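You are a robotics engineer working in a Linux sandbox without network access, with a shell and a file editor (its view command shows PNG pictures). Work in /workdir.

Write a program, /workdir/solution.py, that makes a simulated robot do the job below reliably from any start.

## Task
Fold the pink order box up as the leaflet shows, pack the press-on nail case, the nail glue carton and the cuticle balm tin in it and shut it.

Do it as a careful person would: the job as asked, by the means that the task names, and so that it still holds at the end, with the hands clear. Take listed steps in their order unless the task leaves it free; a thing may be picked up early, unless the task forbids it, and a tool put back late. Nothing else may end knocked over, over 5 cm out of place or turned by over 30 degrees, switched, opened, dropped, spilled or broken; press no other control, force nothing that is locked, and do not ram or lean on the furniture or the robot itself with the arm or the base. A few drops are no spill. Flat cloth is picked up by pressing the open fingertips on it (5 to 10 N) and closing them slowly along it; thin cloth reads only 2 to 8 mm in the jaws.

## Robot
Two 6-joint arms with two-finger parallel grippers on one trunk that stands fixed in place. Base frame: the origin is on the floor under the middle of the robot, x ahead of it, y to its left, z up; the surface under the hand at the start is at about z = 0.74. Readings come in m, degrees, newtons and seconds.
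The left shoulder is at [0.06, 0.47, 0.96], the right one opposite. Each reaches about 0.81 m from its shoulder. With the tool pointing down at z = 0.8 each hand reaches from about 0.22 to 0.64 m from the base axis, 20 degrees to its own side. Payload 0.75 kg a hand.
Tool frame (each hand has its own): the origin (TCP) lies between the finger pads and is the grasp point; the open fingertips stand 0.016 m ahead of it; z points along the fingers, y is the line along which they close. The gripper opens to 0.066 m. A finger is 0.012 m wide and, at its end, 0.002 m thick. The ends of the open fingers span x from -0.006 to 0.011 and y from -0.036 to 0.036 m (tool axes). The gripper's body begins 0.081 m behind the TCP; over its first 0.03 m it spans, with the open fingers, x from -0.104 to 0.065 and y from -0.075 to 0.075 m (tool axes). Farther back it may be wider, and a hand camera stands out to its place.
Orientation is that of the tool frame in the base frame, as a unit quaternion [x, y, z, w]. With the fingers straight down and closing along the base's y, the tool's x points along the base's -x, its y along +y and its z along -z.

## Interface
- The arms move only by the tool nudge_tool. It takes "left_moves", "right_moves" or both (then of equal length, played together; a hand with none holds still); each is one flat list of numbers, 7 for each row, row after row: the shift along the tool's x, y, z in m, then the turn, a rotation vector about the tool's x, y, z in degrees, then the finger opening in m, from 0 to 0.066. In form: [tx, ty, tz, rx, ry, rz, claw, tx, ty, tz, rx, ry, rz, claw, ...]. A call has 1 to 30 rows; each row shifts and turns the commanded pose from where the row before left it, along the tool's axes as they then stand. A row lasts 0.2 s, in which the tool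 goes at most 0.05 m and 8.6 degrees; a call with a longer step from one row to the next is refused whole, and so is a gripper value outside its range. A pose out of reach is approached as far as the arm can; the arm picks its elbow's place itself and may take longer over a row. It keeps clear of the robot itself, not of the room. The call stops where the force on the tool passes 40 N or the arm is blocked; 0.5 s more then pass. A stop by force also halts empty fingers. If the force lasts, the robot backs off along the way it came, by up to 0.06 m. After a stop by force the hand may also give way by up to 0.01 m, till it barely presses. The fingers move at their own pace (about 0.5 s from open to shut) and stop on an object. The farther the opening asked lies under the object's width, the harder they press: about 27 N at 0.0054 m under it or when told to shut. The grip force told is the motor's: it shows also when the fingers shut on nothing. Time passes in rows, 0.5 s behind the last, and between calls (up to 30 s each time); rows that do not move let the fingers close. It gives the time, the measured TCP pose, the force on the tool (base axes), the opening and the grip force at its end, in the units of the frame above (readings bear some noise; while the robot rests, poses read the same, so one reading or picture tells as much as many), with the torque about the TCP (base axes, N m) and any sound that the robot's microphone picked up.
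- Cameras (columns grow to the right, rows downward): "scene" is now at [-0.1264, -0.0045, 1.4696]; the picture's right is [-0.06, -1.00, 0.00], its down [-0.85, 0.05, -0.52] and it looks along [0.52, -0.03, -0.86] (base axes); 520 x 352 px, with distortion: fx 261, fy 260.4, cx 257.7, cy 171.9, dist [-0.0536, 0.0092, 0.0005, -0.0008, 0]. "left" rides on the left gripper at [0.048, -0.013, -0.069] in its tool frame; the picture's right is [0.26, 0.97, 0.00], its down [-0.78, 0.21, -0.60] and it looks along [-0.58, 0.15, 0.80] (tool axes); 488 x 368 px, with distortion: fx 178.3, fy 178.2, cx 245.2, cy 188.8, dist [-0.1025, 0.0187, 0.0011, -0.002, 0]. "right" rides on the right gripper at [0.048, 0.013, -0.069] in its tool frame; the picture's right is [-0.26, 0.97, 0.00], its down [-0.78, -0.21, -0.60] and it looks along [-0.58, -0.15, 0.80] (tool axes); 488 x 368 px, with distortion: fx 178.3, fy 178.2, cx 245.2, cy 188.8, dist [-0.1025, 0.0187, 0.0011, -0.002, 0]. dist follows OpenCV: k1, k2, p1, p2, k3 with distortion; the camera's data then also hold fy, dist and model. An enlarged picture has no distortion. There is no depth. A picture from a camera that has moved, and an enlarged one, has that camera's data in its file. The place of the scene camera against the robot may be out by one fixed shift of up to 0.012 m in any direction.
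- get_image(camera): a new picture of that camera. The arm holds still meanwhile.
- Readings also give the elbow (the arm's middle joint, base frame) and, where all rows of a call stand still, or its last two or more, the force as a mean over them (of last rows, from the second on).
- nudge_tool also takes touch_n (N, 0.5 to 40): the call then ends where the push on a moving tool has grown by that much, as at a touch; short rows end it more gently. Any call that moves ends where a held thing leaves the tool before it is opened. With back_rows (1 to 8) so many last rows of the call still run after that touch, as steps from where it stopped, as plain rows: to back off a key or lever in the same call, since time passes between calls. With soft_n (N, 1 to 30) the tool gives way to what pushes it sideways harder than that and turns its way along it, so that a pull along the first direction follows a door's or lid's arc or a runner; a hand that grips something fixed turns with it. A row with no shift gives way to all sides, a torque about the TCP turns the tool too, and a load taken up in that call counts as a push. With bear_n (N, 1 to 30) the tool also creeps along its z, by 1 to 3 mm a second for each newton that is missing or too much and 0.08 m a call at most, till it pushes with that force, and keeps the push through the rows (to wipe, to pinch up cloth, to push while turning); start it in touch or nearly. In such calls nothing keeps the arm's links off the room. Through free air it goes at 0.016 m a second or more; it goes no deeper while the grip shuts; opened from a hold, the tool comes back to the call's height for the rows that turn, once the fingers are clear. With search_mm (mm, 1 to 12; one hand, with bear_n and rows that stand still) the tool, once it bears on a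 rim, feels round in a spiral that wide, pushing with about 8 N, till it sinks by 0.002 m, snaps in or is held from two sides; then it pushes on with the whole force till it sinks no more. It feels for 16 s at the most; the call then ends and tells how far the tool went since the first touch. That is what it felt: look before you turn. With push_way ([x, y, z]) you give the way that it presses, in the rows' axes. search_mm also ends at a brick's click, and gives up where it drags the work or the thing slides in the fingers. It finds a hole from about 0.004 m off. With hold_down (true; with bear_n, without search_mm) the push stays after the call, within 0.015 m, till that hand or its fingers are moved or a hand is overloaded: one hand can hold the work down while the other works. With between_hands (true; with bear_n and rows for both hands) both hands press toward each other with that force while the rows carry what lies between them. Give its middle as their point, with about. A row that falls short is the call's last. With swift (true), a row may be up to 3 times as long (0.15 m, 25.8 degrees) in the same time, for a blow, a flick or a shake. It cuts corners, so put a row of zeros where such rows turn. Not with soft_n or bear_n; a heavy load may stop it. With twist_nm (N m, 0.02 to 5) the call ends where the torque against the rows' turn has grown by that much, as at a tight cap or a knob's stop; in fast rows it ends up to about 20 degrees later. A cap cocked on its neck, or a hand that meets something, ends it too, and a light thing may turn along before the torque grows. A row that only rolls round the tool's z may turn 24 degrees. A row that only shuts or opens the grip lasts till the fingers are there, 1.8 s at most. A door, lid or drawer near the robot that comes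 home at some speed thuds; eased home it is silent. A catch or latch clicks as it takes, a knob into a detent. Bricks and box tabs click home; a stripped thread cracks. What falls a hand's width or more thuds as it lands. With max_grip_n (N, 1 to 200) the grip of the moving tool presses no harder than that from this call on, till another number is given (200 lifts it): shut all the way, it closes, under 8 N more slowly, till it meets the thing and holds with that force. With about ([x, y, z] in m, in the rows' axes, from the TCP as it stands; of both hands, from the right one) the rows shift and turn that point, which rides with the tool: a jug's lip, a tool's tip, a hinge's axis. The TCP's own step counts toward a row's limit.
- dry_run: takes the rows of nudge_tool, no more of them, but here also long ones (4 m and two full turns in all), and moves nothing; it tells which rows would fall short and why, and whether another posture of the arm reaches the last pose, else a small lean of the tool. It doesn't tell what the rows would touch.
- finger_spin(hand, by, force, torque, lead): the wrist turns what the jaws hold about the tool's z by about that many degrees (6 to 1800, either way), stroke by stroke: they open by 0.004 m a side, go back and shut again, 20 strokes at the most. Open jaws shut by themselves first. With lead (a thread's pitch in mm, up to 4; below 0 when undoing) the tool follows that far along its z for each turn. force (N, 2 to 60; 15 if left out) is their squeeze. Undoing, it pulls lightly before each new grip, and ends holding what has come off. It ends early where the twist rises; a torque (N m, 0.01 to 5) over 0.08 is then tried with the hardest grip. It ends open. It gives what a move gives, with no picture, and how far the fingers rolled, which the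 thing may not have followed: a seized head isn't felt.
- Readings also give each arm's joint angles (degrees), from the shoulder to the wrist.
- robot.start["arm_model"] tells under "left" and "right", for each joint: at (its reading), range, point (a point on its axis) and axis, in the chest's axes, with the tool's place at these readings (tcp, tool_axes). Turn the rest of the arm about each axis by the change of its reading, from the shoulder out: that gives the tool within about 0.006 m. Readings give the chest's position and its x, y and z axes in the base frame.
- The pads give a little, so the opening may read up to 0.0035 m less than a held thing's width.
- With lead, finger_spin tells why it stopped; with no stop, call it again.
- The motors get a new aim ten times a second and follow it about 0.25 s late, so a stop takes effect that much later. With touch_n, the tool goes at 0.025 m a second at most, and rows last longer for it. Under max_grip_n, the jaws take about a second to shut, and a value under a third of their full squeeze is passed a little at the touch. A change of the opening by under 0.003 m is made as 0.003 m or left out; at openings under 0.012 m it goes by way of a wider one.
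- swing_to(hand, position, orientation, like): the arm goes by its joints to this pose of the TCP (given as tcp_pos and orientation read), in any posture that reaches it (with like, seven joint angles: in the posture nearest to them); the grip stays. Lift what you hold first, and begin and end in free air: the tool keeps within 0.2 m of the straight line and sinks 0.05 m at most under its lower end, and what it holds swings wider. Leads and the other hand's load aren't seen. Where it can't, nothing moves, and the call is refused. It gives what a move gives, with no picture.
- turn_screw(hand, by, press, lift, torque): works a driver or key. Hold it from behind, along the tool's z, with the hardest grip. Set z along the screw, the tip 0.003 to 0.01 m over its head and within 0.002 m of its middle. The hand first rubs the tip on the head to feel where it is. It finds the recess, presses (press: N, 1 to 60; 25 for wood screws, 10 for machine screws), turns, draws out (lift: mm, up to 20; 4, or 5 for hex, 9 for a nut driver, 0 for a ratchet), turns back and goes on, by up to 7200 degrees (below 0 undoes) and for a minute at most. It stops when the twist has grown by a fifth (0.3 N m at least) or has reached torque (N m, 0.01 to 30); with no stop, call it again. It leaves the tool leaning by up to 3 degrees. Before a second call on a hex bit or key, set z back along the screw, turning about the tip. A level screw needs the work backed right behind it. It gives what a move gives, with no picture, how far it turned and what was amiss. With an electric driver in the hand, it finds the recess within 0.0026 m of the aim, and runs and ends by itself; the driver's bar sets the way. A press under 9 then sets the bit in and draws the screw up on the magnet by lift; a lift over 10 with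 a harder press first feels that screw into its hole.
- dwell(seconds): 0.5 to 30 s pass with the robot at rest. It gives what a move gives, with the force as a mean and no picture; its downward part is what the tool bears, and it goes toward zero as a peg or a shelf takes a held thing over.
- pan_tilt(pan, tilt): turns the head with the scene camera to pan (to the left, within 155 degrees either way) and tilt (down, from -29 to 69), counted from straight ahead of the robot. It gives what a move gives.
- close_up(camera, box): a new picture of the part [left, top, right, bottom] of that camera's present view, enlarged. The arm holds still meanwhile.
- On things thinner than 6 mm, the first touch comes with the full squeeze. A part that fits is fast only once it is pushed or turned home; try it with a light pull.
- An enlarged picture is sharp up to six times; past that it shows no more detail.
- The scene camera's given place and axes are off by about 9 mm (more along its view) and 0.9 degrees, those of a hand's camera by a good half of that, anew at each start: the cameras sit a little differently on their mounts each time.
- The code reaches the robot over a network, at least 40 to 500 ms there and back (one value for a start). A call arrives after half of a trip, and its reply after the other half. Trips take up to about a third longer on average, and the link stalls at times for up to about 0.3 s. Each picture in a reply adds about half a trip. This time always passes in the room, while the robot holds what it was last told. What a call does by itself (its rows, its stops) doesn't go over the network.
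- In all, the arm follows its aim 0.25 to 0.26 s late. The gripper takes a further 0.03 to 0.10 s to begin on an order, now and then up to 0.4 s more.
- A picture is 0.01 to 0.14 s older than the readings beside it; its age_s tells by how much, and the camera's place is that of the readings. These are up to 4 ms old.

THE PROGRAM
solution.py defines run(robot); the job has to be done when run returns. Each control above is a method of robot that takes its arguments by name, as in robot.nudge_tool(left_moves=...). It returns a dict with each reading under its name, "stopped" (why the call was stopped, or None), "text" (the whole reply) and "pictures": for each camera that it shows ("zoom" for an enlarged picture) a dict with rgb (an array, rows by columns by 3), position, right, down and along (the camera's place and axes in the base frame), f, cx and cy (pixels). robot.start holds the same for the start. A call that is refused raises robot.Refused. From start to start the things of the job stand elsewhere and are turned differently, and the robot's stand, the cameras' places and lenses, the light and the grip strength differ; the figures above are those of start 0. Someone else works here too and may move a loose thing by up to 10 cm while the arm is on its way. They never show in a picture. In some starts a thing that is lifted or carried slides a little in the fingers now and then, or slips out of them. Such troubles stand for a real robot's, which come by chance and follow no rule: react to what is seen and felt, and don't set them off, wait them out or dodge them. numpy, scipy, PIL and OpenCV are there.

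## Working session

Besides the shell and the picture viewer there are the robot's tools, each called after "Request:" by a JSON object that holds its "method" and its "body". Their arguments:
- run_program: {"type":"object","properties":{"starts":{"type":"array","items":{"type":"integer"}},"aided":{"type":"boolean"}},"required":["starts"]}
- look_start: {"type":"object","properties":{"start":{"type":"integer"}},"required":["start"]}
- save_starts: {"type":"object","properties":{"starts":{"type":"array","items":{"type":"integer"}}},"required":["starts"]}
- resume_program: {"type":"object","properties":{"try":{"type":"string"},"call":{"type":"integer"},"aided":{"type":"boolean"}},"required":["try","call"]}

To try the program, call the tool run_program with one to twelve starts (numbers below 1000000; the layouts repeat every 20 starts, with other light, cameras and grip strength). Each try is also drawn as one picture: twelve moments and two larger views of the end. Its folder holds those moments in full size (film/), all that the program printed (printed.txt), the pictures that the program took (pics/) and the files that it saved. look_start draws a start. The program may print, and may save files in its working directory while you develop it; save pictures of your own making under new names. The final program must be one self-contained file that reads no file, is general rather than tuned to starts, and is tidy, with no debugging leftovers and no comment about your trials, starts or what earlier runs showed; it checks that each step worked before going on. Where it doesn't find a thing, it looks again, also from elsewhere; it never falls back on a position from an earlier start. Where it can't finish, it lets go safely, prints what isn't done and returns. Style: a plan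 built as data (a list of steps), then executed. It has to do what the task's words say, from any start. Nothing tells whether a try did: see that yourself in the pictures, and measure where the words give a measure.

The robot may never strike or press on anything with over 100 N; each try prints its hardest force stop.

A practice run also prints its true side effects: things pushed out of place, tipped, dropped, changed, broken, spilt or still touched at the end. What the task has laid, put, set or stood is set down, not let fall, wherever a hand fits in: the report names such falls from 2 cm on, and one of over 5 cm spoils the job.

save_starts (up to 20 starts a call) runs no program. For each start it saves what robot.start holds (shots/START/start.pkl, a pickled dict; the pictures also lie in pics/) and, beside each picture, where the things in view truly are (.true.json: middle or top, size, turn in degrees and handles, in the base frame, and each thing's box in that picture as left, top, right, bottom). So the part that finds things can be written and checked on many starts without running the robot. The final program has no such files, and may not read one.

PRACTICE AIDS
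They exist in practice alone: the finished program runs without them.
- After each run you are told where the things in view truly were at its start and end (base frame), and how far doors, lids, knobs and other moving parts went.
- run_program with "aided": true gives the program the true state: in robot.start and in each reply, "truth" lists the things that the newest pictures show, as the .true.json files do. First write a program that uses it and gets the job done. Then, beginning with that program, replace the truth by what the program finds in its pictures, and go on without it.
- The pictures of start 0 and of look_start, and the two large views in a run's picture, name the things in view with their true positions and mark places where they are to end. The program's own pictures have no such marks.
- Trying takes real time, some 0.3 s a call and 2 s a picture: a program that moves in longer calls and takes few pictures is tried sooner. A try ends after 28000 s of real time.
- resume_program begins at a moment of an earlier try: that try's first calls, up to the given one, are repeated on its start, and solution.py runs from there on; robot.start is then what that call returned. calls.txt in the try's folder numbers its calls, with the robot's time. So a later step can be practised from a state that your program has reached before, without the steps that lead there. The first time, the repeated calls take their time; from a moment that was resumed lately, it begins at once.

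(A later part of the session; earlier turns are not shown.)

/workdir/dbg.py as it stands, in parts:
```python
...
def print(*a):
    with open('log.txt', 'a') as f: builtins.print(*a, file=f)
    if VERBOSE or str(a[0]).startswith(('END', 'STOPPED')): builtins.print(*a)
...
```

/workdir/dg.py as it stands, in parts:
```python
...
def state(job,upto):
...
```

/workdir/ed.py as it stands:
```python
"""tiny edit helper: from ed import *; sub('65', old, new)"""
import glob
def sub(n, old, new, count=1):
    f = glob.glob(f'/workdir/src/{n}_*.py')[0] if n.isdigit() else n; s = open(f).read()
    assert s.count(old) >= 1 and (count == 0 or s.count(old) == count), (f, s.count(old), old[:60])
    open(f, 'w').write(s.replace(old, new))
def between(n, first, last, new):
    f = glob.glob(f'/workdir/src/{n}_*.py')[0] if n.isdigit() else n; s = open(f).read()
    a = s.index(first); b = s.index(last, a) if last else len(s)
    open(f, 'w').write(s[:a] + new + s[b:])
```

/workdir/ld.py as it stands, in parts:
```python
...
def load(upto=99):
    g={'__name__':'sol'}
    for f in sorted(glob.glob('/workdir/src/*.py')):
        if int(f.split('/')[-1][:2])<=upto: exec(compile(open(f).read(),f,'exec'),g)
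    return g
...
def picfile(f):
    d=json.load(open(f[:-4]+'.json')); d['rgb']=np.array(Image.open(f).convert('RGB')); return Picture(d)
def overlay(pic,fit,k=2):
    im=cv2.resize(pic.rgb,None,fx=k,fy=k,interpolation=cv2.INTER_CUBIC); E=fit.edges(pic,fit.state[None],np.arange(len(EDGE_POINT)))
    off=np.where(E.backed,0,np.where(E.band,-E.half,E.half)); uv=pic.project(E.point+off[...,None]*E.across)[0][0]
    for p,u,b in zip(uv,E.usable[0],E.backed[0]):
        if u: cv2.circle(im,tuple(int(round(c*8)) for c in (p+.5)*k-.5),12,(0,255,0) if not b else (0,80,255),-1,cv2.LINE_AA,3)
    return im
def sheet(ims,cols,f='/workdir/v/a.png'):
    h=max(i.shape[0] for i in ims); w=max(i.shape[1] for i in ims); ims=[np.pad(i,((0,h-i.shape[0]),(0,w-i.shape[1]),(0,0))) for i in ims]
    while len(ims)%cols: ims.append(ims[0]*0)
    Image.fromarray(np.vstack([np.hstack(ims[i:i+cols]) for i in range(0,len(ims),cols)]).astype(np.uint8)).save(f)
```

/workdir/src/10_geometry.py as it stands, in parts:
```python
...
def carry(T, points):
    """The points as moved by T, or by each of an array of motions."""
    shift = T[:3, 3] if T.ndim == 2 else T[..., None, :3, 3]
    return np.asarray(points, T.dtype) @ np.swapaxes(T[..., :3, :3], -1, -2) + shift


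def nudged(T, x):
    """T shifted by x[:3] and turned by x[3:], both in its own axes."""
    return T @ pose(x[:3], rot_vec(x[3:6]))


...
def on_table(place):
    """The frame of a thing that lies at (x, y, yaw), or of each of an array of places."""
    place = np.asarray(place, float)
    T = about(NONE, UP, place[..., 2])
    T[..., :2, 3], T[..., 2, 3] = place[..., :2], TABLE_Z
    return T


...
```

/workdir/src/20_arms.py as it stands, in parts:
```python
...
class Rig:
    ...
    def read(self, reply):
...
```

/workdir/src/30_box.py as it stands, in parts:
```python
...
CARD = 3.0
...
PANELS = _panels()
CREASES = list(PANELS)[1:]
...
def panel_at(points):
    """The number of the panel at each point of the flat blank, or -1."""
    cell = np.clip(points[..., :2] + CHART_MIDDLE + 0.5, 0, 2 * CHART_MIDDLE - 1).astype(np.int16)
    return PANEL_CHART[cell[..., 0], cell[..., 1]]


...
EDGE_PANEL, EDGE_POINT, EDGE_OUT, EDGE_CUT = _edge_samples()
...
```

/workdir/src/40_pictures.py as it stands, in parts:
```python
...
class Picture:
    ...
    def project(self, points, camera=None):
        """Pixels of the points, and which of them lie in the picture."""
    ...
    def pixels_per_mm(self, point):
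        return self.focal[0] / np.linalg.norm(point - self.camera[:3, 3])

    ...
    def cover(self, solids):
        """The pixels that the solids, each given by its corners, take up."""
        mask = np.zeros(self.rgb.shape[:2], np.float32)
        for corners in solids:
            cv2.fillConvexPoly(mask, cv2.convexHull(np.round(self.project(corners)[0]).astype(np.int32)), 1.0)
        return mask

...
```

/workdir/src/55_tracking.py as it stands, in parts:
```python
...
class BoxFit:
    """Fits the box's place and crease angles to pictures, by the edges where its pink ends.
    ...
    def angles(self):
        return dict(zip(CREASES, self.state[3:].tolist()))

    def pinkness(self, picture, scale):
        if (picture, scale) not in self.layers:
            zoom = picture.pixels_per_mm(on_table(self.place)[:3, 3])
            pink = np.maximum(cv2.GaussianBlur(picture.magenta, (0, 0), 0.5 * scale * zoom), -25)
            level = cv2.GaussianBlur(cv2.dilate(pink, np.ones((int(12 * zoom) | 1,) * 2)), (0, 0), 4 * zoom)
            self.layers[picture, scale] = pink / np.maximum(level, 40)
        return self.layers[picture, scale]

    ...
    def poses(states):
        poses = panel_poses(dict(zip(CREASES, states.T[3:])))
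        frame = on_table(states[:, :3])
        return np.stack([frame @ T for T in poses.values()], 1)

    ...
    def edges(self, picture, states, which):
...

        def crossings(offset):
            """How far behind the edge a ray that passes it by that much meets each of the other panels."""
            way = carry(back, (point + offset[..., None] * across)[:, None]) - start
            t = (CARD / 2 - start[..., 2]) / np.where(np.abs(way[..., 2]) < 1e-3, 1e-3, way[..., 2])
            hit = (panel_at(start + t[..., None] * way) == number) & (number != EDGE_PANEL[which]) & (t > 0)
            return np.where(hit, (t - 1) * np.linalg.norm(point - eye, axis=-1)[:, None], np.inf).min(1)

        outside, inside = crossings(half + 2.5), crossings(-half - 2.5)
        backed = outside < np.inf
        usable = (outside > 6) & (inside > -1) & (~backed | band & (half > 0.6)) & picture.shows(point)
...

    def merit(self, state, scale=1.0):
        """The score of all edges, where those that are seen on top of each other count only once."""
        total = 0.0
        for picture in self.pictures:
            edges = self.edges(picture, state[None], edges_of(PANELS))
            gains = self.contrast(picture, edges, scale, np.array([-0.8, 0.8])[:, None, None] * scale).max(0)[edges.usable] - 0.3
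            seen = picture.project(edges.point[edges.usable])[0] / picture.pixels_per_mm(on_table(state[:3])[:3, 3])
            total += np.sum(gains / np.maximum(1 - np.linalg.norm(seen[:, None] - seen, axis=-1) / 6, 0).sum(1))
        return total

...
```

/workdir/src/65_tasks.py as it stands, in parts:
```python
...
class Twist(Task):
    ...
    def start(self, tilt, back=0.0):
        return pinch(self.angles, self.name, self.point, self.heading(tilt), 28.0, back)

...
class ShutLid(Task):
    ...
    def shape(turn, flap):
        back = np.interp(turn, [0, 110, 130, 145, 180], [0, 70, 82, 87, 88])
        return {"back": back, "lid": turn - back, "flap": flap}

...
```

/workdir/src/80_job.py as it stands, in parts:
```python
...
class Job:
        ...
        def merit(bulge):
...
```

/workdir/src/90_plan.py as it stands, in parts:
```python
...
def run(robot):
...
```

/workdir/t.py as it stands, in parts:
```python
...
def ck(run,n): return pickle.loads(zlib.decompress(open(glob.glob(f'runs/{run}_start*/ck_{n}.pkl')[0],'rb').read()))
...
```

```bash
cd /workdir && cat t.py; cat src/40_pictures.py | sed -n 1,60p; cat runs/108_start46/pics/662_zoom.json | head -c 600
```

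```text
from ld import *
import zlib
def ck(run,n): return pickle.loads(zlib.decompress(open(glob.glob(f'runs/{run}_start*/ck_{n}.pkl')[0],'rb').read()))
if __name__=='__main__':
    s=ck('081',676); p=picfile('runs/081_start5/pics/738_zoom.png'); p.camera=nudged(p.given,s['scene_fix'])
    A=dict(s['angles']); A['left wing']=90; ims=[]
    for chains in ([LID_CHAIN,{'left wing':(-20,125)}],[LID_CHAIN,{'left wing':(78,102)}]):
        fit=BoxFit([p],s['place'],A).run(chains); print(fit.place,fit.angles['left wing'],fit.angles['lid'],fit.support,fit.score(fit.state[None],edges_of(PANELS),1.))
        ims.append(overlay(p,fit,2)[0:560,200:900])
    k=3+CREASES.index('left wing'); S=np.repeat(fit.state[None],16,0); S[:,k]=np.arange(45,125,5)
    print(fit.score(S,edges_of(['left wing']),1.)); print(fit.edges(p,S,edges_of(['left wing'])).usable.sum(1))
    sheet(ims,2)
# ---------------------------------------------------------------- pictures

class Picture:
    """One picture with its lens. Camera poses have x to the right, y down and z along the view.

    free marks the pixels that are well away from anything as dark as the robot."""

    def __init__(self, data):
        self.rgb = np.asarray(data["rgb"])
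        self.size = np.array(self.rgb.shape[1::-1])
        self.focal = np.array([data["f"], data.get("fy", data["f"])], float)
        self.centre = np.array([data["cx"], data["cy"]], float)
        self.dist = np.array(data.get("dist", np.zeros(5)), float)
        axes = np.stack([data["right"], data["down"], data["along"]], 1)
        self.given = pose(np.array(data["position"]) * 1000, Rotation.from_matrix(axes).as_matrix())
        self.camera = self.given
        dark = ((self.grey < 75) & (self.magenta < 20)).astype(np.uint8)
        dark = cv2.morphologyEx(dark, cv2.MORPH_OPEN, np.ones((5, 5), np.uint8))
        self.free = 1 - cv2.dilate(dark, np.ones((9, 9), np.uint8)).astype(np.float32)

    @property
    def grey(self):
        return self.rgb.astype(np.float32).mean(2)

    @property
    def magenta(self):
        return self.rgb.astype(np.float32) @ np.array([1, -2, 1], np.float32)

    def project(self, points, camera=None):
        """Pixels of the points, and which of them lie in the picture."""
        d = carry(inverse(self.camera if camera is None else camera), points)
        x, y = np.moveaxis(d[..., :2] / np.maximum(d[..., 2:], 0.1), -1, 0)
        k1, k2, p1, p2, _ = self.dist
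        r2 = x * x + y * y
        gain = 1 + k1 * np.minimum(r2, 4) + k2 * np.minimum(r2, 4) ** 2
        uv = np.stack([x * gain + 2 * p1 * x * y + p2 * (r2 + 2 * x * x), y * gain + p1 * (r2 + 2 * y * y) + 2 * p2 * x * y], -1)
        uv = np.clip(uv * self.focal + self.centre, -3000, 3000)
        return uv, (d[..., 2] > 10) & (r2 < 4) & np.all((uv > 3) & (uv < self.size - 4), -1)

    def pixels_per_mm(self, point):
        return self.focal[0] / np.linalg.norm(point - self.camera[:3, 3])

    @staticmethod
    def at_pixels(layer, uv, border=cv2.BORDER_CONSTANT):
        rows = uv.astype(np.float32).reshape(-1, *uv.shape[-2:])
        return cv2.remap(layer, rows, None, cv2.INTER_LINEAR, borderMode=border).reshape(uv.shape[:-1] + layer.shape[2:])

    def at_points(self, layer, points):
        """A layer's values where the points are seen; zero outside the picture."""
        uv, seen = self.project(points)
        return self.at_pixels(layer, np.where(seen[..., None], uv, -9))

    def shows(self, points):
        """Which of the points are in the picture and hidden neither by an arm nor by the robot's plate."""
        eye = self.camera[:3, 3]
        at_plate = points[..., 0] + (eye[0] - points[..., 0]) * np.clip((PLATE_TOP - points[..., 2]) / (eye[2] - points[..., 2]), 0, 1)
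        return (self.at_points(self.free, points) > 0.9) & (at_plate > PLATE_X)

    def top_view(self, xs, ys, z, layer=None):
        """The level plane at height z, as an array [x, y]."""
{"position": [-0.1221, -0.0001, 1.4739], "right": [-0.0014, -1.0, 0.0], "down": [-0.8286, 0.0011, -0.5598], "along": [0.5598, -0.0008, -0.8286], "f": 955.7, "cx": 2.7, "cy": 152.2, "age_s": 0.091}
```

```bash
cd /workdir && cat ld.py | head -40; cat > t4.py <<'E'
from t import *
s=ck('108_start46'[:3],611) if False else pickle.loads(zlib.decompress(open('runs/108_start46/ck_611.pkl','rb').read()))
p=picfile('runs/108_start46/pics/662_zoom.png'); p.camera=nudged(p.given,s['scene_fix'])
A=dict(s['angles']); print({k:round(v) for k,v in A.items()}); ims=[]
for top,ch in ((19,{"front": (10, 92), "top": (0, 30)}),(58,{"front": (40, 62), "top": (50, 70)})):
    A.update(front=52,top=top,inner=2)
    fit=BoxFit([p],s['place'],A).run([ch],4); print(fit.place,fit.angles['front'],fit.angles['top'],fit.angles['inner'],fit.support,fit.merit(fit.state))
    ims.append(overlay(p,fit,2))
sheet(ims,2)
E
python3 t4.py; ls v | tail -3
```

```text
import glob,json,pickle,sys,time
import numpy as np
from PIL import Image
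def load(upto=99):
    g={'__name__':'sol'}
    for f in sorted(glob.glob('/workdir/src/*.py')):
        if int(f.split('/')[-1][:2])<=upto: exec(compile(open(f).read(),f,'exec'),g)
    return g
globals().update({k:v for k,v in load().items() if not k.startswith('__')})
np.set_printoptions(precision=1,suppress=True,linewidth=170)
def picfile(f):
    d=json.load(open(f[:-4]+'.json')); d['rgb']=np.array(Image.open(f).convert('RGB')); return Picture(d)
def overlay(pic,fit,k=2):
    im=cv2.resize(pic.rgb,None,fx=k,fy=k,interpolation=cv2.INTER_CUBIC); E=fit.edges(pic,fit.state[None],np.arange(len(EDGE_POINT)))
    off=np.where(E.backed,0,np.where(E.band,-E.half,E.half)); uv=pic.project(E.point+off[...,None]*E.across)[0][0]
    for p,u,b in zip(uv,E.usable[0],E.backed[0]):
        if u: cv2.circle(im,tuple(int(round(c*8)) for c in (p+.5)*k-.5),12,(0,255,0) if not b else (0,80,255),-1,cv2.LINE_AA,3)
    return im
def sheet(ims,cols,f='/workdir/v/a.png'):
    h=max(i.shape[0] for i in ims); w=max(i.shape[1] for i in ims); ims=[np.pad(i,((0,h-i.shape[0]),(0,w-i.shape[1]),(0,0))) for i in ims]
    while len(ims)%cols: ims.append(ims[0]*0)
    Image.fromarray(np.vstack([np.hstack(ims[i:i+cols]) for i in range(0,len(ims),cols)]).astype(np.uint8)).save(f)
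{'front': 54, 'top': 20, 'inner': 3, 'back': 0, 'lid': 0, 'flap': 0, 'left side': 90, 'left front ear': 92, 'left back ear': 91, 'left wing': 0, 'right side': 88, 'right front ear': 91, 'right back ear': 90, 'right wing': 0}
[ 334.  -136.9 -165. ] 53.653464459125054 20.293760648021884 0.7657445123637414 0.823728813559322 71.85471169197362
[ 334.  -136.9 -165. ] 49.068490694814884 67.22598686498398 2.0154953926838983 0.8815165876777251 66.00094760364087
all1.png
b.png
m.png
```

View /workdir/v/a.png

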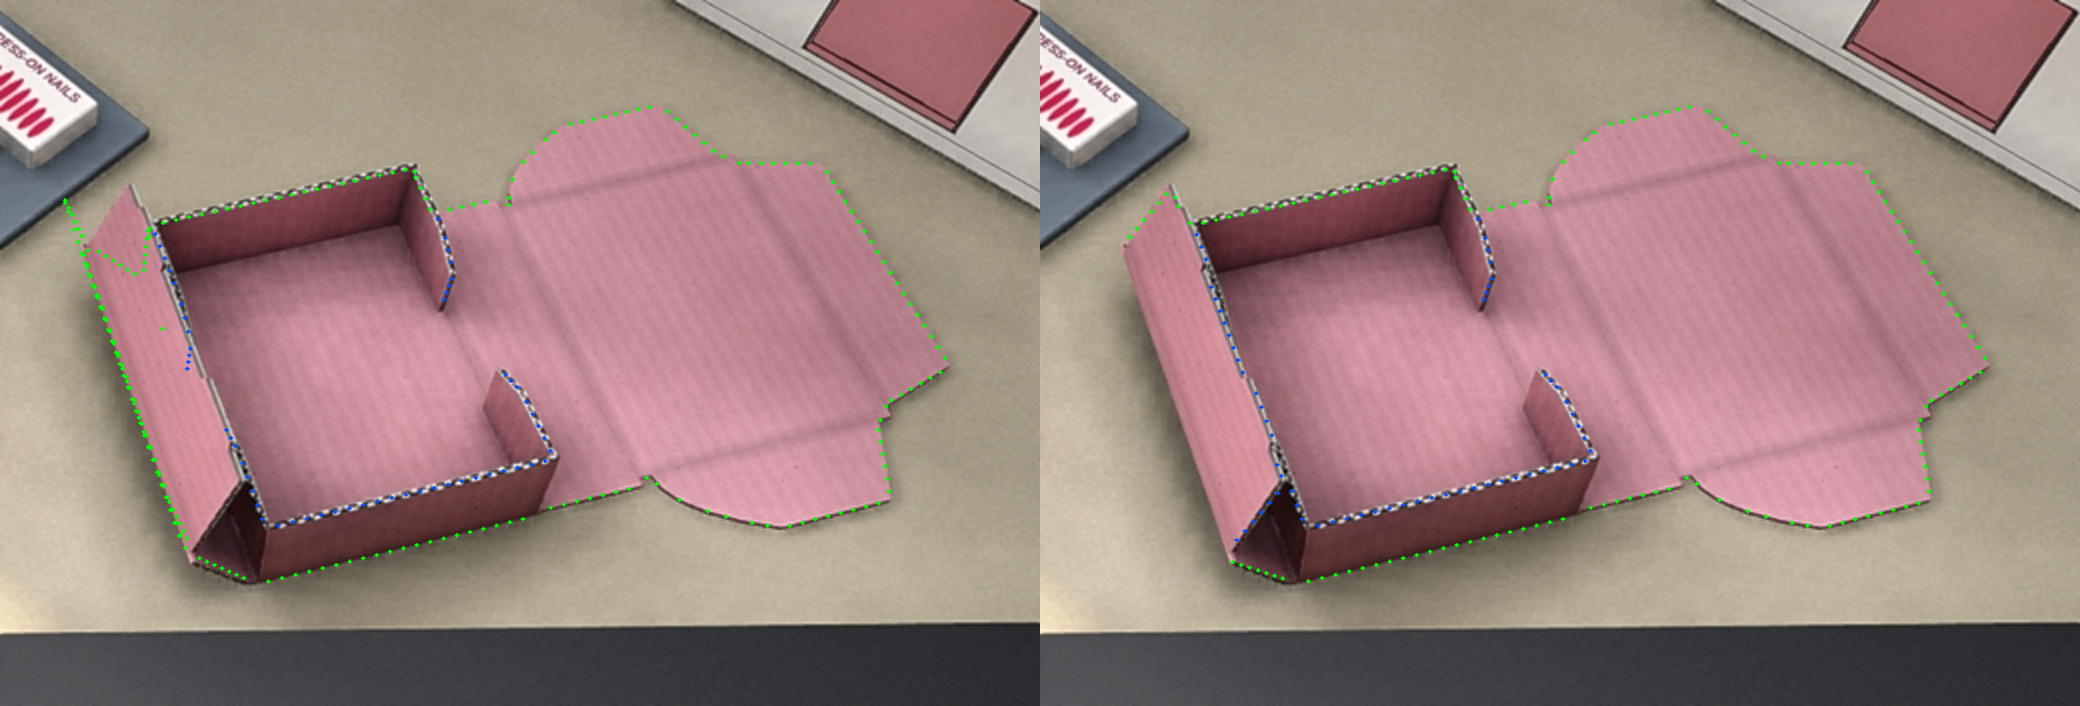

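```bash
cd /workdir && cat src/30_box.py
```

```text
# ---------------------------------------------------------------- the box

CARD = 3.0
SIDE_X, WALL_Y, EAR_Y, WALL = 81.5, 66.6, 63.2, 47.1
WING_X, FLAP_Y, EDGE_Y = 77.0, 236.5, 274.9
INNER_Y, INNER_EDGE_Y = -120.4, -163.8

Panel = namedtuple("Panel", "parent at axis outline edges")


def _panels():
    """The flat blank. Of the edges of each outline, c marks the cut ones and - the creases."""
    def both(*half):
        return [*half, *((-x, y) for x, y in half[::-1])]

    panels = {
        "base": Panel(None, (0, 0), X, both((81.5, -66.6), (81.5, 66.6)), "----"),
        "front": Panel("base", (0, -66.6), -X, both((81.5, -113.6), (81.5, -66.6)), "c-c-"),
        "top": Panel("front", (0, -113.6), -X, both((78.6, -120.4), (78.6, -113.6)), "c-c-"),
        "inner": Panel("top", (0, -120.4), -X,
                       both((27, -163.8), (29, -166.9), (60, -166.9), (62, -163.8), (76.1, -163.8), (78.6, -120.4)), "ccccc-cccccc"),
        "back": Panel("base", (0, 66.6), X, both((81.5, 66.6), (81.5, 113.7)), "c-c-"),
        "lid": Panel("back", (0, 113.7), X, both((77, 113.7), (77, 236.5)), "----"),
        "flap": Panel("lid", (0, 236.5), X, both((71.2, 236.5), (60.8, 274.9)), "ccc-")}
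    for side, s in SIDES.items():
        for name, parent, at, axis, outline, edges in (
                ("side", "base", (81.5, 0), -s * Y, [(81.5, -63.2), (128.7, -63.2), (128.7, 63.2), (81.5, 63.2)], "-c--"),
                ("front ear", side + " side", (0, -63.2), -X,
                 [(83.2, -121.8), (117, -121.8), (126.8, -101), (126.8, -63.2), (83.2, -63.2)], "ccc-c"),
                ("back ear", side + " side", (0, 63.2), X,
                 [(83.2, 63.2), (126.6, 63.2), (126.6, 98), (117, 116.5), (83.2, 116.5)], "-cccc"),
                ("wing", "lid", (77, 0), -s * Y,
                 [(77, 119), (87, 122.5), (97, 131.6), (108, 148), (115.6, 163), (115.6, 215.2), (77, 229.3)], "cccccc-")):
            panels[f"{side} {name}"] = Panel(parent, (s * at[0], at[1]), axis, [(s * x, y) for x, y in outline], edges)
    return panels


PANELS = _panels()
CREASES = list(PANELS)[1:]


def panel_poses(angles):
    """For each panel the motion that takes it from the flat blank to where it is."""
    poses = {"base": np.eye(4)}
    for name in CREASES:
        panel = PANELS[name]
        poses[name] = poses[panel.parent] @ about([*panel.at, CARD / 2], panel.axis, angles.get(name, 0.0))
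    return poses


def on_panel(angles, name, x, y, z=CARD / 2):
    """Where a point of the flat blank has got to."""
    return carry(panel_poses(angles)[name], [x, y, z])


def carried_by(name):
    """A panel and those that turn with it."""
    names = [name]
    for other in CREASES:
        if PANELS[other].parent in names:
            names.append(other)
    return names


def _edge_samples(step=6.0):
    """Points along all edges, half way through the card: their panel, place, outward normal and whether it is cut."""
    rows = []
    for k, panel in enumerate(PANELS.values()):
        outline = np.array([(x, y, CARD / 2) for x, y in panel.outline])
        for a, b, kind in zip(outline, np.roll(outline, -1, 0), panel.edges):
            length, normal = np.linalg.norm(b - a), np.cross(unit(b - a), UP)
            count = int((length - 2) / step)
            rows += [(k, a + (b - a) * (2 + (i + 0.5) / count * (length - 4)) / length,
                      normal * np.sign(normal @ (a - outline.mean(0))), kind == "c") for i in range(count)]
    return [np.array(column) for column in zip(*rows)]


def _panel_chart():
    chart = np.full((2 * CHART_MIDDLE, 2 * CHART_MIDDLE), -1, np.int16)
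    for k, panel in enumerate(PANELS.values()):
        cv2.fillPoly(chart, [np.round((np.array(panel.outline) + CHART_MIDDLE)[:, ::-1] * 16).astype(np.int32)], k, shift=4)
    return chart


def panel_at(points):
    """The number of the panel at each point of the flat blank, or -1."""
    cell = np.clip(points[..., :2] + CHART_MIDDLE + 0.5, 0, 2 * CHART_MIDDLE - 1).astype(np.int16)
    return PANEL_CHART[cell[..., 0], cell[..., 1]]


CHART_MIDDLE = 300
PANEL_CHART = _panel_chart()
EDGE_PANEL, EDGE_POINT, EDGE_OUT, EDGE_CUT = _edge_samples()
ON_RIM = EDGE_CUT & (panel_at(EDGE_POINT + 4 * EDGE_OUT) < 0) & (panel_at(EDGE_POINT + 9 * EDGE_OUT) < 0)
RIM_POINTS, RIM_NORMALS = EDGE_POINT[ON_RIM] + CARD / 2 * UP, EDGE_OUT[ON_RIM]
FACE_POINT = grid(np.arange(-120, 121, 20), np.arange(-150, 271, 20), [CARD / 2])
CARD_POINT = np.vstack([EDGE_POINT[::2], FACE_POINT[panel_at(FACE_POINT) >= 0]])
CARD_PANEL = np.r_[EDGE_PANEL[::2], panel_at(FACE_POINT)[panel_at(FACE_POINT) >= 0]]


def card_points(angles):
    """Points all over the card, in the box's axes."""
    poses = np.array(list(panel_poses(angles).values()))[CARD_PANEL]
    return np.einsum("nij,nj->ni", poses[:, :3, :3], CARD_POINT) + poses[:, :3, 3]


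def raised_points(angles):
    points = card_points(angles)
    return points[points[:, 2] > 8]
```

```bash
cd /workdir && head -30 t1.py t2.py t3.py | cut -c1-220; ls runs/*/obs.pkl | wc -l
```

```text
==> t1.py <==
from t import *
s=ck('081',676); p=picfile('runs/081_start5/pics/738_zoom.png'); p.camera=nudged(p.given,s['scene_fix'])
A=dict(s['angles']); 
for w in (90,0,56):
  A['left wing']=w
  for chains in ([LID_CHAIN,{'left wing':(-20,125)}],[LID_CHAIN,{'left wing':(78,102)}],[LID_CHAIN,{'left wing':(50,60)}]):
    t0=time.time(); fit=BoxFit([p],s['place'],A).run(chains); print(w,fit.place,round(fit.angles['left wing']),round(fit.angles['lid']),round(fit.support,2),round(fit.merit(fit.state),1),round(time.time()-t0,1))

==> t2.py <==
from dg import *
import sys
def bestmap(job,task,yaws):
    o=Options(task); out=[]
    for yaw in yaws:
        st=grid(np.arange(264,521,16),np.arange(-400,400,16),[yaw]); room=job.ground.box_room(on_table(st),o.outline); st=st[room>2]
        if not len(st): out.append(f'{yaw}:none'); continue
        r=o.rough_margins(on_table(st)); ks=np.argsort(-r)[:4]; ch=[o.choose(st[k]) for k in ks]; j=int(np.argmax([c.margin for c in ch]))
        out.append(f'{yaw}:{ch[j].worker.name[0]}{ch[j].margin:.0f}/{r.max():.0f}({st[ks[j]][0]:.0f},{st[ks[j]][1]:.0f})n{(r>7).sum()}')
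    print(task.name,' '.join(out),flush=True)
if __name__=='__main__':
  for n in sys.argv[1:]:
    job=getjob(int(n)); print(n,job.place,[f.place for f in job.found.values()]); state(job,'wings'); yaws=list(range(-200,-20,20))
    for s in SIDES: bestmap(job,TurnWing(job,s),yaws)
    state(job,'flap'); bestmap(job,BendFlap('flap',job),yaws)
    state(job,'pack'); job.place=np.array([300,-900.,0])
    for a in ARTICLES: bestmap(job,Pack(job,a),yaws)
    bestmap(job,ShutLid('lid',job),yaws)

==> t3.py <==
from dg import *
job=getjob(5); state(job,'pack')
for f in (46,54,66):
    job.angles['flap']=f; t=ShutLid('lid',job); out=[]
    for T in range(100,148,4):
        w=t.over(T,0,0); P=carry(panel_poses(w.angles)['flap'],[(0,y,-0.) for y in np.linspace(FLAP_Y,EDGE_Y,30)]); F=carry(w.frame,[(0,33*np.sign(-w.frame[1,1]),z) for z in np.linspace(0,-50,40)])
        out.append(np.linalg.norm((P[:,None]-F)[...,1:],axis=-1).min())
    print(f,np.array(out))
35
```

```bash
cd /workdir && cat > tb.py <<'E'
"""tracker bench: tb.py [part nparts]"""
from t import *
import os
def cases():
    if os.path.exists('tb.pkl'): return pickle.load(open('tb.pkl','rb'))
    out=[]; seen=set()
    for f in sorted(glob.glob('runs/*/obs.pkl')):
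        d=os.path.dirname(f); obs=[o for o in pickle.load(open(f,'rb')) if o['chains']]
        if not obs: continue
        keys={int(np.array(Image.open(p).convert('RGB')).sum()):p for p in glob.glob(d+'/pics/*zoom.png')}
        for o in obs:
            if o['keys'][0] in keys and o['keys'][0] not in seen and set(o['before'][1])==set(CREASES): seen.add(o['keys'][0]); out.append({**o,'file':keys[o['keys'][0]]})
    pickle.dump(out,open('tb.pkl','wb')); return out
if __name__=='__main__':
    C=cases(); k,n=(int(a) for a in sys.argv[1:3]) if len(sys.argv)>2 else (0,1); bad=0; t0=time.time(); errs=[]
    for i,o in list(enumerate(C))[k::n]:
        p=picfile(o['file']); p.camera=o['cams'][0]
        fit=BoxFit([p],*o['before']).run(o['chains'],0)
        names=[n for c in o['chains'] for n in c if n in o['true']]; e={n:(round(fit.angles[n]),round(o['true'][n])) for n in names}
        w=max([abs(a-b) for n,(a,b) in e.items()]+[0]); errs.append(w)
        if w>10: bad+=1; print(i,o['file'][5:-9],'sup %.2f'%fit.support,{n:v for n,v in e.items() if abs(v[0]-v[1])>5},flush=True)
    print('cases',len(errs),'bad',bad,'median',np.median(errs),'t',round(time.time()-t0))
E
python3 -c "
from tb import *
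print(len(cases()))"; export OMP_NUM_THREADS=1; (python3 tb.py 0 2 > o1.txt &) ; python3 tb.py 1 2 > o2.txt; sleep 5; cat o1.txt o2.txt
```

```text
241
10 086_start5/pics/1010 sup 0.69 {'flap': (94, 2)}
42 088_start19/pics/440 sup 0.79 {'front': (-11, 0), 'top': (66, 4)}
44 088_start19/pics/534 sup 0.93 {'top': (33, 8), 'inner': (62, 79)}
46 088_start19/pics/614 sup 0.89 {'top': (27, 10)}
48 088_start19/pics/693 sup 0.93 {'top': (30, 7), 'inner': (71, 90)}
50 088_start19/pics/772 sup 0.94 {'top': (28, 8), 'inner': (74, 90)}
60 088_start3/pics/533 sup 0.93 {'top': (64, 13), 'inner': (29, 80)}
62 088_start3/pics/613 sup 0.95 {'top': (58, 29), 'inner': (52, 81)}
64 088_start3/pics/702 sup 0.96 {'top': (55, 29), 'inner': (58, 81)}
140 092_start39/pics/767 sup 0.93 {'top': (92, 70), 'inner': (87, 107)}
cases 121 bad 10 median 1.0 t 148
43 088_start19/pics/470 sup 0.88 {'front': (42, 48), 'top': (46, 4), 'inner': (37, 68)}
45 088_start19/pics/582 sup 0.94 {'top': (27, 7), 'inner': (68, 80)}
47 088_start19/pics/649 sup 0.91 {'top': (39, 10)}
49 088_start19/pics/726 sup 0.89 {'top': (37, 9)}
59 088_start3/pics/488 sup 0.88 {'top': (56, 5)}
61 088_start3/pics/575 sup 0.94 {'top': (55, 26), 'inner': (50, 81)}
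63 088_start3/pics/659 sup 0.95 {'top': (48, 16), 'inner': (53, 80)}
81 092_start20/pics/671 sup 0.87 {'inner': (24, 1)}
209 095_start26/pics/891 sup 0.90 {'top': (92, 70)}
223 095_start59/pics/505 sup 0.83 {'top': (19, 57)}
237 105_start59/pics/893 sup 0.51 {'lid': (63, 86), 'flap': (50, 91)}
cases 120 bad 11 median 1.0 t 146
```

```bash
cd /workdir && cat > e.py <<'E'
from ed import *
sub('55','''        def crossings(offset):
            """How far behind the edge a ray that passes it by that much meets each of the other panels."""
            way = carry(back, (point + offset[..., None] * across)[:, None]) - start
            t = (CARD / 2 - start[..., 2]) / np.where(np.abs(way[..., 2]) < 1e-3, 1e-3, way[..., 2])
            hit = (panel_at(start + t[..., None] * way) == number) & (number != EDGE_PANEL[which]) & (t > 0)
            return np.where(hit, (t - 1) * np.linalg.norm(point - eye, axis=-1)[:, None], np.inf).min(1)

        outside, inside = crossings(half + 2.5), crossings(-half - 2.5)
''','''        def crossings(offset, others):
            """How far behind the edge a ray that passes it by that much meets one of the other panels."""
            way = carry(back, (point + offset[..., None] * across)[:, None]) - start
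            t = (CARD / 2 - start[..., 2]) / np.where(np.abs(way[..., 2]) < 1e-3, 1e-3, way[..., 2])
            hit = (panel_at(start + t[..., None] * way) == number) & others & (t > 0)
            return np.where(hit, (t - 1) * np.linalg.norm(point - eye, axis=-1)[:, None], np.inf).min(1)

        others = number != EDGE_PANEL[which]
        past_narrow_top = (EDGE_PANEL[which] == list(PANELS).index("top")) & (number == list(PANELS).index("inner"))
        outside, inside = crossings(half + 2.5, others), crossings(-half - 2.5, others & ~past_narrow_top)
''')
sub('55','''    def merit(self, state, scale=1.0):
        """The score of all edges, where those that are seen on top of each other count only once."""
        total = 0.0
        for picture in self.pictures:
''','''    def cover(self, picture, state):
        """The pink area that the card would cover, less the other area that it would cover, in square mm."""
        mask = np.zeros(picture.rgb.shape[:2], np.uint8)
        for T, panel in zip(self.poses(state[None])[0], PANELS.values()):
            corners = picture.project(carry(T, [(x, y, CARD / 2) for x, y in panel.outline]))[0]
            cv2.fillPoly(mask, [np.round(corners * 16).astype(np.int32)], 1, shift=4)
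        pink = np.clip(8 * self.pinkness(picture, 1.0)[mask > 0] - 1.2, -1, 1) * picture.free[mask > 0]
        return pink.sum() / picture.pixels_per_mm(on_table(self.place)[:3, 3]) ** 2

    def merit(self, state, scale=1.0):
        """The score of the covered area and of all edges, where those that are seen on top of each other count only once."""
        total = 0.0
        for picture in self.pictures:
            total += self.cover(picture, state) / 50
''')
E
python3 e.py && python3 t4.py && export OMP_NUM_THREADS=1; (python3 tb.py 0 2 > o1.txt &) ; python3 tb.py 1 2 > o2.txt; sleep 8; cat o1.txt o2.txt | grep -v 088_
```

```text
{'front': 54, 'top': 20, 'inner': 3, 'back': 0, 'lid': 0, 'flap': 0, 'left side': 90, 'left front ear': 92, 'left back ear': 91, 'left wing': 0, 'right side': 88, 'right front ear': 91, 'right back ear': 90, 'right wing': 0}
[ 334.  -136.9 -165. ] 53.65167950395937 20.288779740160923 0.7732857040826008 0.823728813559322 1206.650391281313
[ 333.9 -137.  -164.9] 53.11976081294514 58.82642230589064 1.9397501952288159 0.890295358649789 1223.2698824626311
10 086_start5/pics/1010 sup 0.69 {'flap': (89, 2)}
140 092_start39/pics/767 sup 0.94 {'top': (92, 70), 'inner': (87, 107)}
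cases 121 bad 10 median 1.0 t 187
81 092_start20/pics/671 sup 0.87 {'inner': (42, 1)}
209 095_start26/pics/891 sup 0.88 {'top': (92, 70)}
237 105_start59/pics/893 sup 0.64 {'back': (81, 87), 'flap': (57, 91)}
cases 120 bad 10 median 1.0 t 185
```

```bash
cd /workdir && cat > t5.py <<'E'
from tb import *
C=cases(); ims=[]
for i in map(int,sys.argv[1:]):
    o=C[i]; p=picfile(o['file']); p.camera=o['cams'][0]
    fit=BoxFit([p],*o['before']).run(o['chains'],0); names=[n for c in o['chains'] for n in c]
    T=BoxFit([p],o['place'],{**o['before'][1],**o['true']}).run()
    print(i,{n:(round(o['before'][1][n]),round(fit.angles[n]),round(o['true'].get(n,-99))) for n in names},fit.merit(fit.state),T.merit(T.state),fit.cover(p,fit.state)/50,T.cover(p,T.state)/50)
    ims+=[overlay(p,fit,1.5),overlay(p,T,1.5)]
sheet(ims,2)
E
python3 t5.py 10 81 237
```

```text
10 {'back': (89, 48, 51), 'lid': (90, 58, 55), 'flap': (89, 89, 2)} 477.91440155124076 490.50701716541374 447.2933338797879 449.65467491730885
81 {'front': (53, 53, -99), 'top': (58, 24, -99), 'inner': (3, 42, 1)} 1158.5048535410624 1156.7168412935866 1103.2831933567534 1101.9768362595883
237 {'back': (40, 81, 87), 'lid': (14, 91, 86), 'flap': (57, 57, 91)} 454.60092749143433 486.0627326386512 445.4648715670522 465.4876749398185
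```

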